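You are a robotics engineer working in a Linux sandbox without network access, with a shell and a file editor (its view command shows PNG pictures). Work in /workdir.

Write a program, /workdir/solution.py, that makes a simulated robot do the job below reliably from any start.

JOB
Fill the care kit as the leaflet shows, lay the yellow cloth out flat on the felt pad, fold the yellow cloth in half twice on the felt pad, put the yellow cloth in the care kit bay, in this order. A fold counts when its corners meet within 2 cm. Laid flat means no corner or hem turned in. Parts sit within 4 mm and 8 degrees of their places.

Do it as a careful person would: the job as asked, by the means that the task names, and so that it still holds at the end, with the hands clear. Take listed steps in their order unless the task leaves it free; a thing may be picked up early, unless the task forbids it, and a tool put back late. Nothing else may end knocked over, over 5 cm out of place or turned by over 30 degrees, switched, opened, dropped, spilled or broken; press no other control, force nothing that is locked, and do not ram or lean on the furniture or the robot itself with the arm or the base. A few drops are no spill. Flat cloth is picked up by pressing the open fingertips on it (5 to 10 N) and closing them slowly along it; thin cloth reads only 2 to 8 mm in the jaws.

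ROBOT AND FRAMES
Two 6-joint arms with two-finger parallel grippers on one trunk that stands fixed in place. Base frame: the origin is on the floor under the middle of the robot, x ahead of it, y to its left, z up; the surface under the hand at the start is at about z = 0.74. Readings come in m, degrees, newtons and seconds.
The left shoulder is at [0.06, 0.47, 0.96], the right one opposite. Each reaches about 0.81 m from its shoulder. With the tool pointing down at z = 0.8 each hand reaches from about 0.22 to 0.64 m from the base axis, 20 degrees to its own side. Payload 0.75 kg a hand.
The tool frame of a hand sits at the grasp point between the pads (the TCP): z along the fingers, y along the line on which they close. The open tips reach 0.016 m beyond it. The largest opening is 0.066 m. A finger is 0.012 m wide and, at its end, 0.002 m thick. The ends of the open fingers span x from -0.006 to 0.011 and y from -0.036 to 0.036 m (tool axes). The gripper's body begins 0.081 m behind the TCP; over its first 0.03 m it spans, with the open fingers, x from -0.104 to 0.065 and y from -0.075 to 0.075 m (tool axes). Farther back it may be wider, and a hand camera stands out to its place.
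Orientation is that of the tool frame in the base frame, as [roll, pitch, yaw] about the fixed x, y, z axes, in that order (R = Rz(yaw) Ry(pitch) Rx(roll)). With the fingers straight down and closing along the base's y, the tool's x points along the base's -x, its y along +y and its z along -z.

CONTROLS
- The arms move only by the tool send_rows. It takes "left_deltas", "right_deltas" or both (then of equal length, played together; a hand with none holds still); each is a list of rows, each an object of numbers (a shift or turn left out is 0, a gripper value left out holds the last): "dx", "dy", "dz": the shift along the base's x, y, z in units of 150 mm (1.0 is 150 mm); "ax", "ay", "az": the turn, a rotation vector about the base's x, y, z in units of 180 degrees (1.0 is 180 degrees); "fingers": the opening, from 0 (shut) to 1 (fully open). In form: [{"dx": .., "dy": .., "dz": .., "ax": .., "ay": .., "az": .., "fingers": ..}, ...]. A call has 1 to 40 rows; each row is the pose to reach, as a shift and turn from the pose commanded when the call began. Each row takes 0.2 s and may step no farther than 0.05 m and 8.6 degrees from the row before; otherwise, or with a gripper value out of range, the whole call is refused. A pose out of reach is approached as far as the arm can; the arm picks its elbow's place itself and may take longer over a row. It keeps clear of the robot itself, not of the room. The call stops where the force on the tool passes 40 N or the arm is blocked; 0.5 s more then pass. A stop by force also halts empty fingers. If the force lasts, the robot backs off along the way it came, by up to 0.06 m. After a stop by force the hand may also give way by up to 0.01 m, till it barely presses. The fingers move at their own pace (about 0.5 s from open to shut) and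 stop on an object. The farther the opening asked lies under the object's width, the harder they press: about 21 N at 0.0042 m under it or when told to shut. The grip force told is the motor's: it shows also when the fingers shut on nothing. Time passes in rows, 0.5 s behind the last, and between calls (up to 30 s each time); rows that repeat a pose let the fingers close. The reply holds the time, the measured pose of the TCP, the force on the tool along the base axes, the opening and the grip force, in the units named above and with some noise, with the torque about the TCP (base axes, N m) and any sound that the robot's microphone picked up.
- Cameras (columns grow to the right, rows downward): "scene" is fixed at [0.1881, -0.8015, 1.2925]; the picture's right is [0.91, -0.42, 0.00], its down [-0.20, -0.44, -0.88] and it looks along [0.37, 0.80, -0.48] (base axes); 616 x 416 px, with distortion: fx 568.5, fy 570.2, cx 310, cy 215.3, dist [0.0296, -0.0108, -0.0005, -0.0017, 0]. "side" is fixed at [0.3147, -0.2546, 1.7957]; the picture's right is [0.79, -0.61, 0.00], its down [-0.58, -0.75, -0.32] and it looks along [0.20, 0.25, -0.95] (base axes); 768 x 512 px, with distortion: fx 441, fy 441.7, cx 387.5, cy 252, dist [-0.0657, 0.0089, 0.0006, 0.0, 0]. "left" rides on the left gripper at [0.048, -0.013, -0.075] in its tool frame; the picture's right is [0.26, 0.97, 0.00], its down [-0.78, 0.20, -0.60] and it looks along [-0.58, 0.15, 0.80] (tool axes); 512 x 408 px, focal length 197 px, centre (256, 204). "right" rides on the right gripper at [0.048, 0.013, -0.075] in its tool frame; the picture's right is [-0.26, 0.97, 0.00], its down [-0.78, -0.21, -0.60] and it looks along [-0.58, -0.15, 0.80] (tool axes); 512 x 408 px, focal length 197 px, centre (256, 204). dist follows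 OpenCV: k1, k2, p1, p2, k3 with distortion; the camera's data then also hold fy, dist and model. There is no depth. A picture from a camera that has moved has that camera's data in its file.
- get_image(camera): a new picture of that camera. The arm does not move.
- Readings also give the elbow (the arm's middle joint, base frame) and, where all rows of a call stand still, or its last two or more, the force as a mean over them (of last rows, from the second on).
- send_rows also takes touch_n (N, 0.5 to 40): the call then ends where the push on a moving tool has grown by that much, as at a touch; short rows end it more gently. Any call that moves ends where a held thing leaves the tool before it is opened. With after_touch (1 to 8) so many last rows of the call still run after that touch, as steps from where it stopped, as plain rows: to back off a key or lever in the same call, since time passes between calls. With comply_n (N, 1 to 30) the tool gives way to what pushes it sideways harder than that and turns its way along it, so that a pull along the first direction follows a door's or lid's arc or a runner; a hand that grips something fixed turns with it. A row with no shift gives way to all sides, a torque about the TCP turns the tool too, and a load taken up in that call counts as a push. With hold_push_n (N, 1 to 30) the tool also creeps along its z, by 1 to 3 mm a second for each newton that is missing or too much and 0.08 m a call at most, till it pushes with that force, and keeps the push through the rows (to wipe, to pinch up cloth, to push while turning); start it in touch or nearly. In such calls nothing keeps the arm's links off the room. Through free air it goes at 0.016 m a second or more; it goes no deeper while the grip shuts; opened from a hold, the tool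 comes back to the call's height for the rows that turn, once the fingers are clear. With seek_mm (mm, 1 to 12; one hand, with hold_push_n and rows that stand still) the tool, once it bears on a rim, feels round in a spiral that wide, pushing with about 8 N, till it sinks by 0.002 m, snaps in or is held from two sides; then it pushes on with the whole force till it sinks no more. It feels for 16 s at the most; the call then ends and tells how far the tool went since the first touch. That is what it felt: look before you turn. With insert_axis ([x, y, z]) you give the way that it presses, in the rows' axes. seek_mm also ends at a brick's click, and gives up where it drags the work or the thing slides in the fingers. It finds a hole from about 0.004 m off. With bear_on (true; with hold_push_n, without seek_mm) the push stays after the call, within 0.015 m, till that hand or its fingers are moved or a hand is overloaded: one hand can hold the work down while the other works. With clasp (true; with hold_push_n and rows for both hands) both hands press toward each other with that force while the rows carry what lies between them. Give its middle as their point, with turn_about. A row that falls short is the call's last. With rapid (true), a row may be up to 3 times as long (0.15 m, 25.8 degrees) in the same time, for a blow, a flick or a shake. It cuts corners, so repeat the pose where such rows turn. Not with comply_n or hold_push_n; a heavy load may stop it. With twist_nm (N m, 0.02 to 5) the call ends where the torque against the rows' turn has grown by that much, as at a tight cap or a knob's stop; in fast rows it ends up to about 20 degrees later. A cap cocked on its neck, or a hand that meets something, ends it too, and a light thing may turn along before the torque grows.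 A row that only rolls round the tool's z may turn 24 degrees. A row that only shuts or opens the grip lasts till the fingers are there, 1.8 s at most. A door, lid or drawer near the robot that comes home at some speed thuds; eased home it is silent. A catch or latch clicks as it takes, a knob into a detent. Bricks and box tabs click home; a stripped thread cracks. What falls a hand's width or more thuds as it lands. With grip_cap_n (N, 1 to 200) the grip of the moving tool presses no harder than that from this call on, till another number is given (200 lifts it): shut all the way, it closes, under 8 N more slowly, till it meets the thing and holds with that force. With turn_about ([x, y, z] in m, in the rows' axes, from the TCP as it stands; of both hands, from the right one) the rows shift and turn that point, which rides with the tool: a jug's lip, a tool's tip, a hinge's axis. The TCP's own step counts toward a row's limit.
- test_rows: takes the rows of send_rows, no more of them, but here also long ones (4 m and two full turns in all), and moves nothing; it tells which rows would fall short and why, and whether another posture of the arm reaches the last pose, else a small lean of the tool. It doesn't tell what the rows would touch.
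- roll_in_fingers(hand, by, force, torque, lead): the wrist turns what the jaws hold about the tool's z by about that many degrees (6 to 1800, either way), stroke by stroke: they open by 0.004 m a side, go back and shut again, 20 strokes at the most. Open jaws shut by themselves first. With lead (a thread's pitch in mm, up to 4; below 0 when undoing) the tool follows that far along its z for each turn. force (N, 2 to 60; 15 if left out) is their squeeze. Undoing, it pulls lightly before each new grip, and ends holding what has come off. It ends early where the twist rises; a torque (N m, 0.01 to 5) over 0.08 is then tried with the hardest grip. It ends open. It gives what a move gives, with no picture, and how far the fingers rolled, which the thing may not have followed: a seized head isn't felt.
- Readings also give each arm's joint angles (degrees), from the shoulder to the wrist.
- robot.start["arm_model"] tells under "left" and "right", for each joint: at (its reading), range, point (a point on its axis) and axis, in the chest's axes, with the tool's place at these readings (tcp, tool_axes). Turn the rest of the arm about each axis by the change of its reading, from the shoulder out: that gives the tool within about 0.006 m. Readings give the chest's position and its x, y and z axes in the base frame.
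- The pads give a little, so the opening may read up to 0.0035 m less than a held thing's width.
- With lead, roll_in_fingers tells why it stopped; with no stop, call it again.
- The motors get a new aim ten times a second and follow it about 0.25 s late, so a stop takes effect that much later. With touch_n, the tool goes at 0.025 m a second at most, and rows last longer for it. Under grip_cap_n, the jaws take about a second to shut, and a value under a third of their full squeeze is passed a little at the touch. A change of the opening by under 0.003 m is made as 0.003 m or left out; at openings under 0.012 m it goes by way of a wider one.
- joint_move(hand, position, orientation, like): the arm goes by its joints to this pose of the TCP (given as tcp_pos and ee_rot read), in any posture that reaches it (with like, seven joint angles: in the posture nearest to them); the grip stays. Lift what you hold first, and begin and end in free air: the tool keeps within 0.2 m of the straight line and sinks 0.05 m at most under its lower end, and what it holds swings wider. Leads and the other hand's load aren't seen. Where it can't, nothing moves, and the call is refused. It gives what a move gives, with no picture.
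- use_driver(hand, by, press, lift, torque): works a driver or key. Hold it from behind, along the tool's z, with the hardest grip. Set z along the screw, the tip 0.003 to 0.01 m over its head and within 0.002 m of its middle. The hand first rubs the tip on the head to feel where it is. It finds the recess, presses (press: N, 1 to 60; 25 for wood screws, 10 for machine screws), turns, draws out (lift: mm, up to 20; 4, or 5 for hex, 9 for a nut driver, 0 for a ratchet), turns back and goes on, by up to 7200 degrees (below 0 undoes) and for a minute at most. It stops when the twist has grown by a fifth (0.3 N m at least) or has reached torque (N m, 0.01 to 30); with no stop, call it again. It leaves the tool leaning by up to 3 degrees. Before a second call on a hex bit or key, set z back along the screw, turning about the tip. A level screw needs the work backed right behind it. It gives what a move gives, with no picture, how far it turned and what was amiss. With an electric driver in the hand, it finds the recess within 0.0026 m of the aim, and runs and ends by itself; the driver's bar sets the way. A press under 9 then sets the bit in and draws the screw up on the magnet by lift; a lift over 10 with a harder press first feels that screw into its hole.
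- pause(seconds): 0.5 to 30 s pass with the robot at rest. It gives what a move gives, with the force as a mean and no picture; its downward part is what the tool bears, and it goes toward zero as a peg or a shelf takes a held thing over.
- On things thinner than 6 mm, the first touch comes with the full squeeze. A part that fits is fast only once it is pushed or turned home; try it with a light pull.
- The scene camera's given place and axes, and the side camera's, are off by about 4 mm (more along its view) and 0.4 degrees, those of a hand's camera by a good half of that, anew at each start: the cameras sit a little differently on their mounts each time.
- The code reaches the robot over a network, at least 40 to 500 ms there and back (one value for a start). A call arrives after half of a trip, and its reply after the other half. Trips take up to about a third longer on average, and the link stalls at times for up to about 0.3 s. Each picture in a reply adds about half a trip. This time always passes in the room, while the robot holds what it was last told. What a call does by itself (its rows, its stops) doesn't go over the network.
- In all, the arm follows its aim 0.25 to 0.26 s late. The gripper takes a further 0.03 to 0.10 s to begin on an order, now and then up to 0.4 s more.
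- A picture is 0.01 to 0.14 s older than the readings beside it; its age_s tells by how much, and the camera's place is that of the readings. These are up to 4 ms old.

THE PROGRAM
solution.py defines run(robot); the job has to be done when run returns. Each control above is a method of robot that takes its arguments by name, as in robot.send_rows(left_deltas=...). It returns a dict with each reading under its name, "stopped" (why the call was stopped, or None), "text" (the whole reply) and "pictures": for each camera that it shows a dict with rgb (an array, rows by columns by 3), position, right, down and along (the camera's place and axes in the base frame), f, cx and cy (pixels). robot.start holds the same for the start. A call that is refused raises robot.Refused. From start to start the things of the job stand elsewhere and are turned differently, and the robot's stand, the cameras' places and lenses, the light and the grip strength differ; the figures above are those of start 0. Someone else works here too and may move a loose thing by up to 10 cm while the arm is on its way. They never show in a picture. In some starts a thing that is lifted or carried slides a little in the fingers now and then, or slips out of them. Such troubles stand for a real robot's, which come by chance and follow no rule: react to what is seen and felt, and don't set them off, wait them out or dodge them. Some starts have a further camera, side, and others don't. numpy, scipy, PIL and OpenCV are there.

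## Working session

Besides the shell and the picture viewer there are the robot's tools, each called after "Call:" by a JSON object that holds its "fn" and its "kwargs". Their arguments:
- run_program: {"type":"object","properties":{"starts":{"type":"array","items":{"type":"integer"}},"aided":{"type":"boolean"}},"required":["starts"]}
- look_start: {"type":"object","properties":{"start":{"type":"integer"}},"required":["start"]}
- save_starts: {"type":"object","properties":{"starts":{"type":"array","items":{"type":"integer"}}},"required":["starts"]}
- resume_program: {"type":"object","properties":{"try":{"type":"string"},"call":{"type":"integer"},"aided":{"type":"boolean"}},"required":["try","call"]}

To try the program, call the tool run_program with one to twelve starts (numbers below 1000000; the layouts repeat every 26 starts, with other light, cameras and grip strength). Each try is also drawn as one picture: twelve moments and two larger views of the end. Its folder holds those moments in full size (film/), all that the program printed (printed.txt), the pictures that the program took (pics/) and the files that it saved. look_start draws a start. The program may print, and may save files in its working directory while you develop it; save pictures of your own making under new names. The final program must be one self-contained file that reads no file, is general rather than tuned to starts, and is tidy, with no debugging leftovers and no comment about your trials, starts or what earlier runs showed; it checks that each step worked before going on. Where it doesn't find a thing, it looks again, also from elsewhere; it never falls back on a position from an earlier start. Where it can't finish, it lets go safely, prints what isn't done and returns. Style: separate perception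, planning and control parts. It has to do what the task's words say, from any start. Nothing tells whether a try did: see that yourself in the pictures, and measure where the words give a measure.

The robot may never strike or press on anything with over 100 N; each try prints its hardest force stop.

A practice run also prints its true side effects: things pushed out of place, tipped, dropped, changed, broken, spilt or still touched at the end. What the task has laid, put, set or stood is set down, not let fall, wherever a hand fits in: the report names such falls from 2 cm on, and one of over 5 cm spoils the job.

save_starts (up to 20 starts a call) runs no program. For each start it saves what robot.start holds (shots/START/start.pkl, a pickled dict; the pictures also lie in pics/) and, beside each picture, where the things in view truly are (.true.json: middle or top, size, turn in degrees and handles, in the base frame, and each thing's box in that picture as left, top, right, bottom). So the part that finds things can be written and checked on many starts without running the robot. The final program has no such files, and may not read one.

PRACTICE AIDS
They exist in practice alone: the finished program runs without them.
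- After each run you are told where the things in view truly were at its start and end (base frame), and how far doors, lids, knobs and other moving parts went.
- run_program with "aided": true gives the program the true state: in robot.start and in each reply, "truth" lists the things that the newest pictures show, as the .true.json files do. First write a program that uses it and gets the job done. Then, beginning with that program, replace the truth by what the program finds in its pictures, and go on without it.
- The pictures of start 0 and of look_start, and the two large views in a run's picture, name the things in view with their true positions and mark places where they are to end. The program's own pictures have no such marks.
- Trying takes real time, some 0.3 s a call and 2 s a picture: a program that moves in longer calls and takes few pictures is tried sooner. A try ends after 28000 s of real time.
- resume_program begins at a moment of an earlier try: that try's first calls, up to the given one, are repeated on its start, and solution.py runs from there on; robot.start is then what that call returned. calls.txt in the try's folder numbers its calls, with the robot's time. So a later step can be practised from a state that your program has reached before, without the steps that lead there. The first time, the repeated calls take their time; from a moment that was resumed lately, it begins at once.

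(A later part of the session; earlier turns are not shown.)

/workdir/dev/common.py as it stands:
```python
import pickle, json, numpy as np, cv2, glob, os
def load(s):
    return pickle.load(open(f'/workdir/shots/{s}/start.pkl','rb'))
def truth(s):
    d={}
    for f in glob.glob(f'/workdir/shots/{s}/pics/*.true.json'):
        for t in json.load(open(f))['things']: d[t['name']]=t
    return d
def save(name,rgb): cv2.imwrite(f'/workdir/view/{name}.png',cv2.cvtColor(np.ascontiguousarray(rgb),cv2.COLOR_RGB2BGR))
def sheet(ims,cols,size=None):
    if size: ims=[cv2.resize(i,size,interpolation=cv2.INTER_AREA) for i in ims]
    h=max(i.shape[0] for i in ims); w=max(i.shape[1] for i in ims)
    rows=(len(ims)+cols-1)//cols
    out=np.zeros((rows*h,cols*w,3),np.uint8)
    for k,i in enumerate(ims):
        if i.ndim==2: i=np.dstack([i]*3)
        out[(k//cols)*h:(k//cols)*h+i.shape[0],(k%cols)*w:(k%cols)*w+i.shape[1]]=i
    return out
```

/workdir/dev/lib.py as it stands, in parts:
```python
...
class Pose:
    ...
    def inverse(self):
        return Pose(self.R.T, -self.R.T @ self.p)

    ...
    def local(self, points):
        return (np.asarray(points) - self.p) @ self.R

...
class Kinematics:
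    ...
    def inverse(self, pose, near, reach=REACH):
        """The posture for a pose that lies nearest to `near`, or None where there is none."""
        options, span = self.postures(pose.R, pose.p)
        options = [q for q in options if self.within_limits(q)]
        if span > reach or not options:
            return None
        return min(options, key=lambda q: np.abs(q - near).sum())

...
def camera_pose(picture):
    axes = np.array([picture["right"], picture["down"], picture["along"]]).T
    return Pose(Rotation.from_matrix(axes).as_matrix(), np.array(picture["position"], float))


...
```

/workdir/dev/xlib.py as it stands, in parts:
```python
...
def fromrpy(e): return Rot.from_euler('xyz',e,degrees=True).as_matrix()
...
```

Call:
{"fn": "run_program", "kwargs": {"starts": [3,9,13,18,7], "aided": true}}

```text
start 3: the program ran to its end; ended at 57 s after 40 calls; force stops 0; side effects: none; picture: runs/018_start3/film.png
truly, at the start (base frame, m): care kit tray middle [0.575, 0.036, 0.753], turned -89.0 degrees; small oil bottle middle [0.692, -0.1, 0.783], turned -89.0 degrees; beeswax tin middle [0.664, -0.165, 0.752], turned -72.0 degrees; round wax dauber middle [0.494, -0.097, 0.776], turned -114.0 degrees; cork rubbing block middle [0.558, -0.234, 0.756], turned -62.0 degrees; cream filler stick middle [0.345, -0.166, 0.774], turned -97.0 degrees; orange filler stick middle [0.392, -0.121, 0.774], turned -97.0 degrees; red filler stick middle [0.387, -0.171, 0.774], turned -97.0 degrees; black filler stick middle [0.351, -0.116, 0.774], turned -97.0 degrees; yellow cloth middle [0.54, 0.39, 0.763], its own corners [[0.505, 0.379, 0.744], [0.56, 0.309, 0.744], [0.48, 0.36, 0.769], [0.612, 0.482, 0.748]], 20% lying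 open; felt pad top [0.555, 0.365, 0.743], turned -90.0 degrees; care kit bay top [0.521, 0.035, 0.746], turned -89.0 degrees; blue marking crayon middle [0.31, -0.97, 0.748], turned -90.0 degrees
truly, at the end (base frame, m): care kit tray middle [0.575, 0.036, 0.753], turned -89.0 degrees; small oil bottle middle [0.692, -0.1, 0.783], turned -89.0 degrees; beeswax tin middle [0.664, -0.165, 0.752], turned -72.0 degrees; round wax dauber middle [0.494, -0.097, 0.776], turned -114.0 degrees; cork rubbing block middle [0.558, -0.234, 0.756], turned -62.0 degrees; cream filler stick middle [0.345, -0.166, 0.774], turned -97.0 degrees; orange filler stick middle [0.392, -0.121, 0.774], turned -97.0 degrees; red filler stick middle [0.387, -0.171, 0.774], turned -97.0 degrees; black filler stick middle [0.351, -0.116, 0.774], turned -97.0 degrees; yellow cloth middle [0.54, 0.39, 0.763], its own corners [[0.505, 0.379, 0.744], [0.56, 0.309, 0.744], [0.48, 0.36, 0.769], [0.612, 0.482, 0.748]], 20% lying open; felt pad top [0.555, 0.365, 0.743], turned -90.0 degrees; care kit bay top [0.521, 0.035, 0.746], turned -89.0 degrees; wax stick block middle [0.369, -0.143, 0.749], turned -97.0 degrees
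real 59 sim 56.7 calls 40 pics 13

start 9: the program ran to its end; ended at 59 s after 40 calls; force stops 0; side effects: none; picture: runs/018_start9/film.png
truly, at the start (base frame, m): care kit tray middle [0.492, 0.053, 0.753], turned -93.0 degrees; small oil bottle middle [0.648, -0.123, 0.783], turned -64.0 degrees; beeswax tin middle [0.634, -0.238, 0.752], turned -118.0 degrees; round wax dauber middle [0.506, -0.122, 0.776], turned -83.0 degrees; cork rubbing block middle [0.54, -0.239, 0.756], turned -57.0 degrees; cream filler stick middle [0.368, -0.146, 0.774], turned -93.0 degrees; orange filler stick middle [0.413, -0.099, 0.774], turned -93.0 degrees; red filler stick middle [0.41, -0.148, 0.774], turned -93.0 degrees; black filler stick middle [0.371, -0.096, 0.774], turned -93.0 degrees; yellow cloth middle [0.54, 0.39, 0.763], its own corners [[0.505, 0.379, 0.744], [0.56, 0.309, 0.744], [0.48, 0.36, 0.769], [0.612, 0.482, 0.748]], 20% lying open; felt pad top [0.555, 0.365, 0.743], turned -90.0 degrees; care kit bay top [0.438, 0.056, 0.746], turned -93.0 degrees; wax stick block middle [0.391, -0.122, 0.749], turned -93.0 degrees
truly, at the end (base frame, m): care kit tray middle [0.492, 0.053, 0.753], turned -93.0 degrees; small oil bottle middle [0.648, -0.123, 0.783], turned -64.0 degrees; beeswax tin middle [0.634, -0.238, 0.752], turned -118.0 degrees; round wax dauber middle [0.506, -0.122, 0.776], turned -83.0 degrees; cork rubbing block middle [0.54, -0.239, 0.756], turned -57.0 degrees; cream filler stick middle [0.368, -0.146, 0.774], turned -93.0 degrees; orange filler stick middle [0.413, -0.099, 0.774], turned -93.0 degrees; red filler stick middle [0.41, -0.148, 0.774], turned -93.0 degrees; black filler stick middle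 [0.371, -0.096, 0.774], turned -93.0 degrees; yellow cloth middle [0.54, 0.39, 0.763], its own corners [[0.505, 0.379, 0.744], [0.56, 0.309, 0.744], [0.48, 0.36, 0.769], [0.612, 0.482, 0.748]], 20% lying open; felt pad top [0.555, 0.365, 0.743], turned -90.0 degrees; care kit bay top [0.438, 0.056, 0.746], turned -93.0 degrees; wax stick block middle [0.391, -0.122, 0.749], turned -93.0 degrees
real 62 sim 58.6 calls 40 pics 13

start 13: the program ran to its end; ended at 50 s after 40 calls; force stops 0; side effects: none; picture: runs/018_start13/film.png
truly, at the start (base frame, m): care kit tray middle [0.562, -0.122, 0.753], turned -91.0 degrees; small oil bottle middle [0.792, -0.271, 0.783], turned -71.0 degrees; beeswax tin middle [0.707, -0.3, 0.752], turned -73.0 degrees; round wax dauber middle [0.603, -0.283, 0.776], turned -112.0 degrees; cork rubbing block middle [0.562, -0.363, 0.756], turned -119.0 degrees; cream filler stick middle [0.415, -0.337, 0.774], turned -74.0 degrees; orange filler stick middle [0.441, -0.277, 0.774], turned -74.0 degrees; red filler stick middle [0.455, -0.325, 0.774], turned -74.0 degrees; black filler stick middle [0.401, -0.289, 0.774], turned -74.0 degrees; yellow cloth middle [0.589, 0.24, 0.763], its own corners [[0.555, 0.229, 0.744], [0.61, 0.159, 0.744], [0.53, 0.21, 0.769], [0.662, 0.332, 0.748]], 20% lying open; felt pad top [0.605, 0.215, 0.743], turned -90.0 degrees; care kit bay top [0.508, -0.122, 0.746], turned -91.0 degrees; wax stick block middle [0.428, -0.307, 0.749], turned -74.0 degrees
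truly, at the end (base frame, m): care kit tray middle [0.562, -0.122, 0.753], turned -91.0 degrees; small oil bottle middle [0.792, -0.271, 0.783], turned -71.0 degrees; beeswax tin middle [0.707, -0.3, 0.752], turned -73.0 degrees; round wax dauber middle [0.603, -0.283, 0.776], turned -112.0 degrees; cork rubbing block middle [0.562, -0.363, 0.756], turned -119.0 degrees; cream filler stick middle [0.415, -0.337, 0.774], turned -74.0 degrees; orange filler stick middle [0.441, -0.277, 0.774], turned -74.0 degrees; red filler stick middle [0.455, -0.325, 0.774], turned -74.0 degrees; black filler stick middle [0.401, -0.289, 0.774], turned -74.0 degrees; yellow cloth middle [0.589, 0.24, 0.763], its own corners [[0.555, 0.229, 0.744], [0.61, 0.159, 0.744], [0.53, 0.21, 0.769], [0.662, 0.332, 0.748]], 20% lying open; felt pad top [0.605, 0.215, 0.743], turned -90.0 degrees; care kit bay top [0.508, -0.122, 0.746], turned -91.0 degrees; wax stick block middle [0.428, -0.307, 0.749], turned -74.0 degrees
real 55 sim 49.2 calls 40 pics 13

start 18: the program ran to its end; ended at 59 s after 40 calls; force stops 0; side effects: none; picture: runs/018_start18/film.png
truly, at the start (base frame, m): care kit tray middle [0.472, -0.046, 0.753], turned -95.0 degrees; small oil bottle middle [0.695, -0.164, 0.783], turned -60.0 degrees; beeswax tin middle [0.711, -0.31, 0.752], turned -94.0 degrees; round wax dauber middle [0.688, -0.091, 0.776], turned -100.0 degrees; cork rubbing block middle [0.559, -0.27, 0.756], turned -55.0 degrees; cream filler stick middle [0.381, -0.264, 0.774], turned -115.0 degrees; orange filler stick middle [0.44, -0.236, 0.774], turned -115.0 degrees; red filler stick middle [0.419, -0.281, 0.774], turned -115.0 degrees; black filler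 stick middle [0.402, -0.218, 0.774], turned -115.0 degrees; yellow cloth middle [0.539, 0.29, 0.763], its own corners [[0.505, 0.279, 0.744], [0.56, 0.209, 0.744], [0.48, 0.26, 0.769], [0.612, 0.382, 0.748]], 20% lying open; care kit bay top [0.419, -0.041, 0.746], turned -95.0 degrees; wax stick block middle [0.411, -0.25, 0.749], turned -115.0 degrees
truly, at the end (base frame, m): care kit tray middle [0.472, -0.046, 0.753], turned -95.0 degrees; small oil bottle middle [0.695, -0.164, 0.783], turned -60.0 degrees; beeswax tin middle [0.711, -0.31, 0.752], turned -94.0 degrees; round wax dauber middle [0.688, -0.091, 0.776], turned -100.0 degrees; cork rubbing block middle [0.559, -0.27, 0.756], turned -55.0 degrees; cream filler stick middle [0.381, -0.264, 0.774], turned -115.0 degrees; orange filler stick middle [0.44, -0.236, 0.774], turned -115.0 degrees; red filler stick middle [0.419, -0.281, 0.774], turned -115.0 degrees; black filler stick middle [0.402, -0.218, 0.774], turned -115.0 degrees; yellow cloth middle [0.539, 0.29, 0.763], its own corners [[0.505, 0.279, 0.744], [0.56, 0.209, 0.744], [0.48, 0.26, 0.769], [0.612, 0.382, 0.748]], 20% lying open; care kit bay top [0.419, -0.041, 0.746], turned -95.0 degrees; wax stick block middle [0.411, -0.25, 0.749], turned -115.0 degrees
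real 62 sim 57.9 calls 40 pics 13

start 7: the program ran to its end; ended at 51 s after 40 calls; force stops 0; side effects: none; picture: runs/018_start7/film.png
truly, at the start (base frame, m): care kit tray middle [0.511, -0.157, 0.753], turned -86.0 degrees; small oil bottle middle [0.746, -0.334, 0.783], turned -66.0 degrees; beeswax tin middle [0.64, -0.426, 0.752], turned -60.0 degrees; round wax dauber middle [0.612, -0.349, 0.776], turned -91.0 degrees; cork rubbing block middle [0.552, -0.434, 0.756], turned -70.0 degrees; cream filler stick middle [0.438, -0.356, 0.774], turned -96.0 degrees; orange filler stick middle [0.485, -0.311, 0.774], turned -96.0 degrees; red filler stick middle [0.48, -0.36, 0.774], turned -96.0 degrees; black filler stick middle [0.443, -0.306, 0.774], turned -96.0 degrees; yellow cloth middle [0.54, 0.19, 0.763], its own corners [[0.505, 0.179, 0.744], [0.56, 0.109, 0.744], [0.48, 0.16, 0.769], [0.612, 0.282, 0.748]], 20% lying open; felt pad top [0.555, 0.165, 0.743], turned -90.0 degrees; care kit bay top [0.457, -0.16, 0.746], turned -86.0 degrees; wax stick block middle [0.461, -0.333, 0.749], turned -96.0 degrees
truly, at the end (base frame, m): care kit tray middle [0.511, -0.157, 0.753], turned -86.0 degrees; small oil bottle middle [0.746, -0.334, 0.783], turned -66.0 degrees; beeswax tin middle [0.64, -0.426, 0.752], turned -60.0 degrees; round wax dauber middle [0.612, -0.349, 0.776], turned -91.0 degrees; cork rubbing block middle [0.552, -0.434, 0.756], turned -70.0 degrees; cream filler stick middle [0.438, -0.356, 0.774], turned -96.0 degrees; orange filler stick middle [0.485, -0.311, 0.774], turned -96.0 degrees; red filler stick middle [0.48, -0.36, 0.774], turned -96.0 degrees; black filler stick middle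 [0.443, -0.306, 0.774], turned -96.0 degrees; yellow cloth middle [0.54, 0.19, 0.763], its own corners [[0.505, 0.179, 0.744], [0.56, 0.109, 0.744], [0.48, 0.16, 0.769], [0.612, 0.282, 0.748]], 20% lying open; felt pad top [0.555, 0.165, 0.743], turned -90.0 degrees; care kit bay top [0.457, -0.16, 0.746], turned -86.0 degrees; wax stick block middle [0.461, -0.333, 0.749], turned -96.0 degrees
real 58 sim 50.9 calls 40 pics 13
```

```bash
cd /workdir/dev; python -c "
from common import *; from lib import *; from rec import *
ims=[]
for s in (3,9,13,18,7):
  D=pickle.load(open(f'../runs/018_start{s}/log.pkl','rb'))
  ims+=[D['log'][i]['pic']['rgb'] for i in (0,4,5,8)]
save('a',sheet(ims,4,(384,306)))
"; ls -la --time-style=full-iso ../runs/018*/log.pkl
```

```text
-rw-r--r-- 1 agent agent 11588519 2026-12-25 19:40:13.127179051 +0000 ../runs/018_start13/log.pkl
-rw-r--r-- 1 agent agent 11587679 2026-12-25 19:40:19.079179051 +0000 ../runs/018_start18/log.pkl
-rw-r--r-- 1 agent agent 11588861 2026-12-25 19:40:17.079179051 +0000 ../runs/018_start3/log.pkl
-rw-r--r-- 1 agent agent 11589380 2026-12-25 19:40:13.115179051 +0000 ../runs/018_start7/log.pkl
-rw-r--r-- 1 agent agent 11588732 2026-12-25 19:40:13.139179051 +0000 ../runs/018_start9/log.pkl
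```

View /workdir/view/a.png

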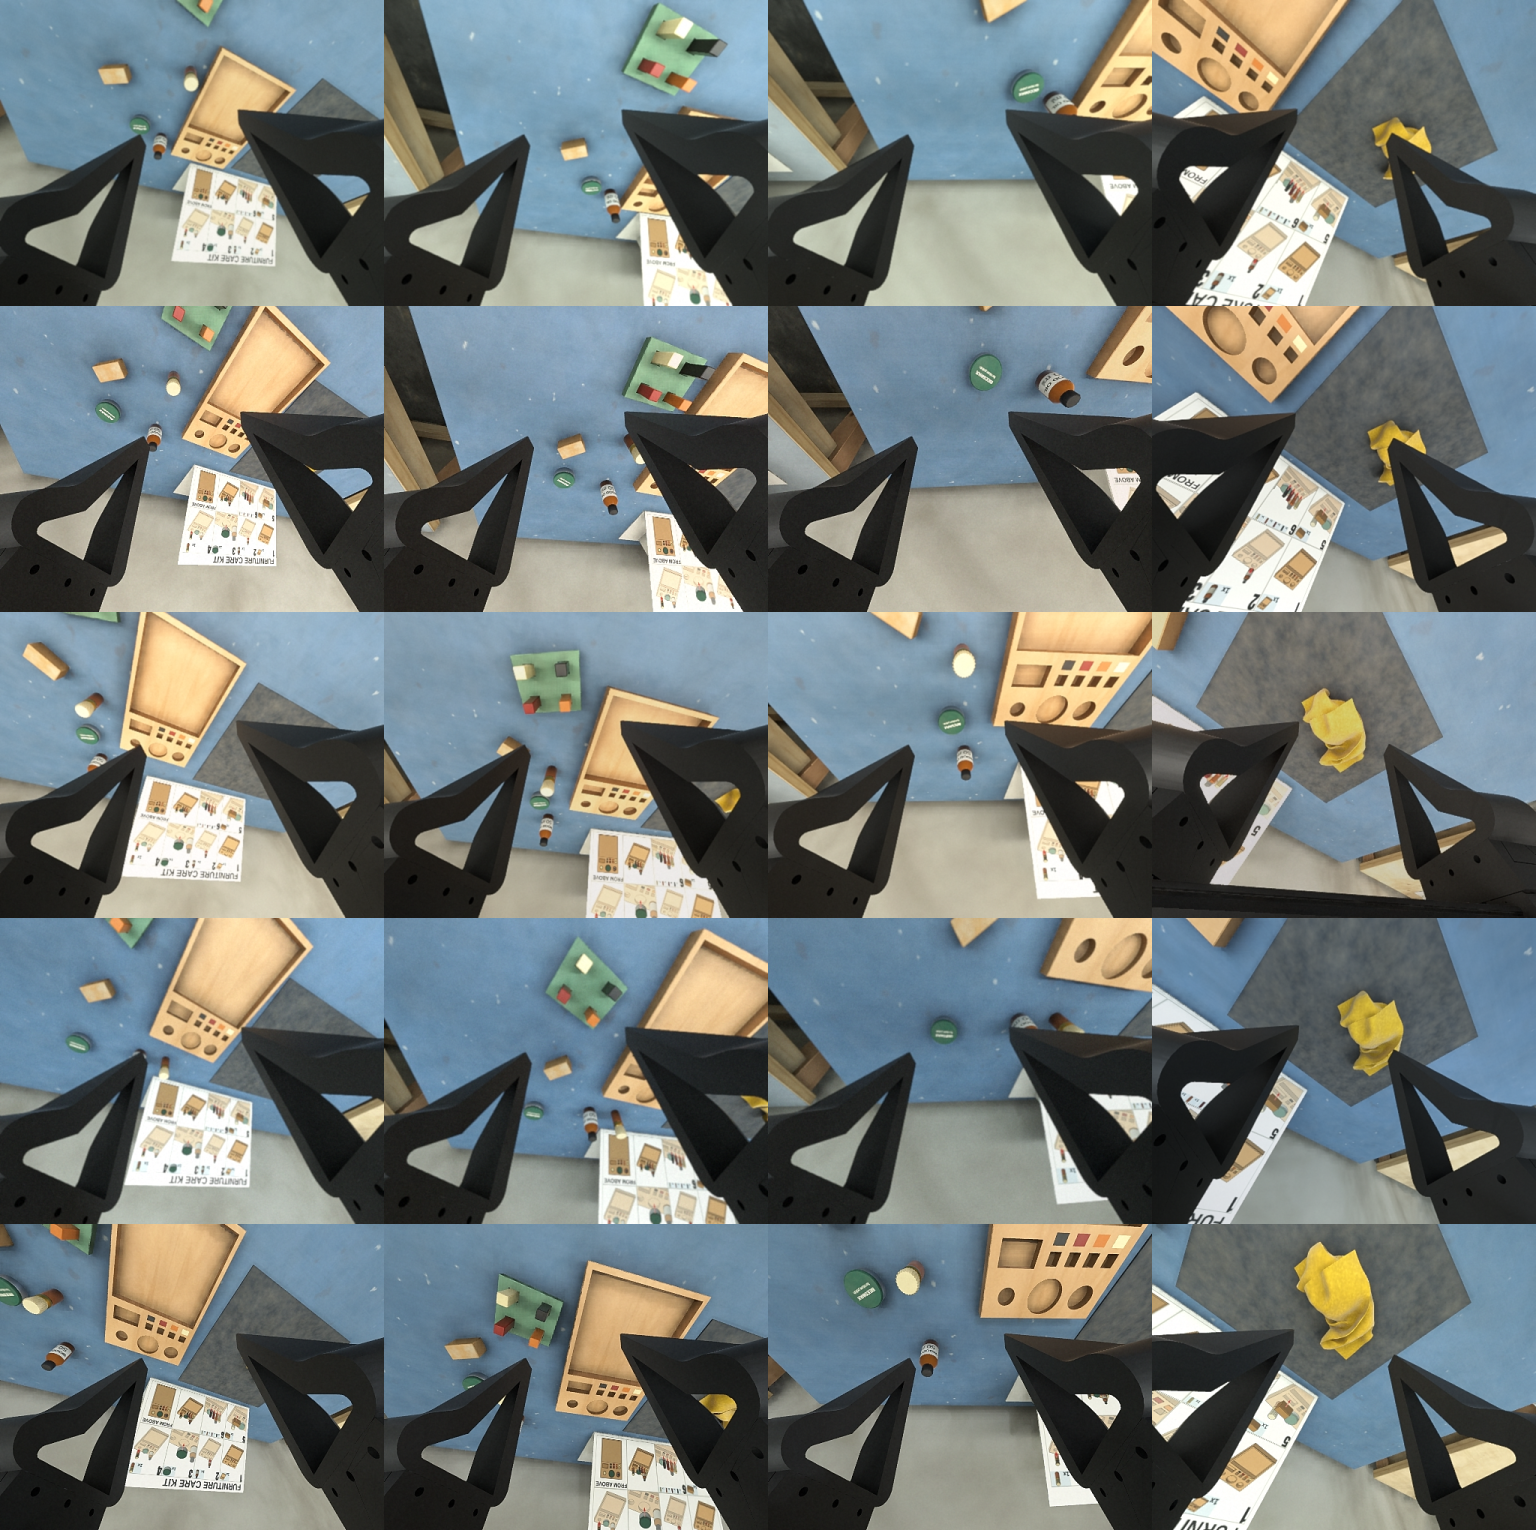

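```bash
cd /workdir/dev; python -c "
from common import *; from lib import *; from rec import *
from xlib import fromrpy
L=pickle.load(open('../runs/009_start5/log.pkl','rb'))
blade=np.array([(7.3,0.9,17.3),(7.3,3,17.3),(-1.2,0,15.5),(-27.9,7.8,-53.4),(18.1,6.6,-37.4),(14,14,-14),(19,19,-30),(-28,20,-53)])/1e3
kn=np.array([(18,6.6,-37),(22,19,-31),(23,25,-36),(22,30,-46),(22,30,-58),(22,7,-62),(-28,7.8,-53),(-28,30,-70),(-20,8,-75)])/1e3
ims=[]
for e in L:
  for h,p in e['pics'].items():
    if h not in('left','right'): continue
    T=Pose(fromrpy(e['read'][h+'_ee_rot']),np.array(e['read'][h+'_tcp_pos'])); M=T.inverse()@camera_pose(p); g=e['read'][h+'_finger_gap']
    im=(255*(p['rgb']/255.)**.6).astype(np.uint8)
    for s in(1,-1):
      for P,c in((blade,(255,0,0)),(kn,(0,255,0))):
        Q=M.local((P+[0,g/2,0])*[1,s,1]); uv=Q[:,:2]/np.maximum(Q[:,2:],.003)*p['f']+[p['cx'],p['cy']]
        cv2.polylines(im,[cv2.convexHull(uv.astype(np.int32))],True,c,1)
    ims.append(im)
print(len(ims)); save('a',sheet([ims[i] for i in(0,2,4,5,6,8)],3))
"
```

```text
9
```

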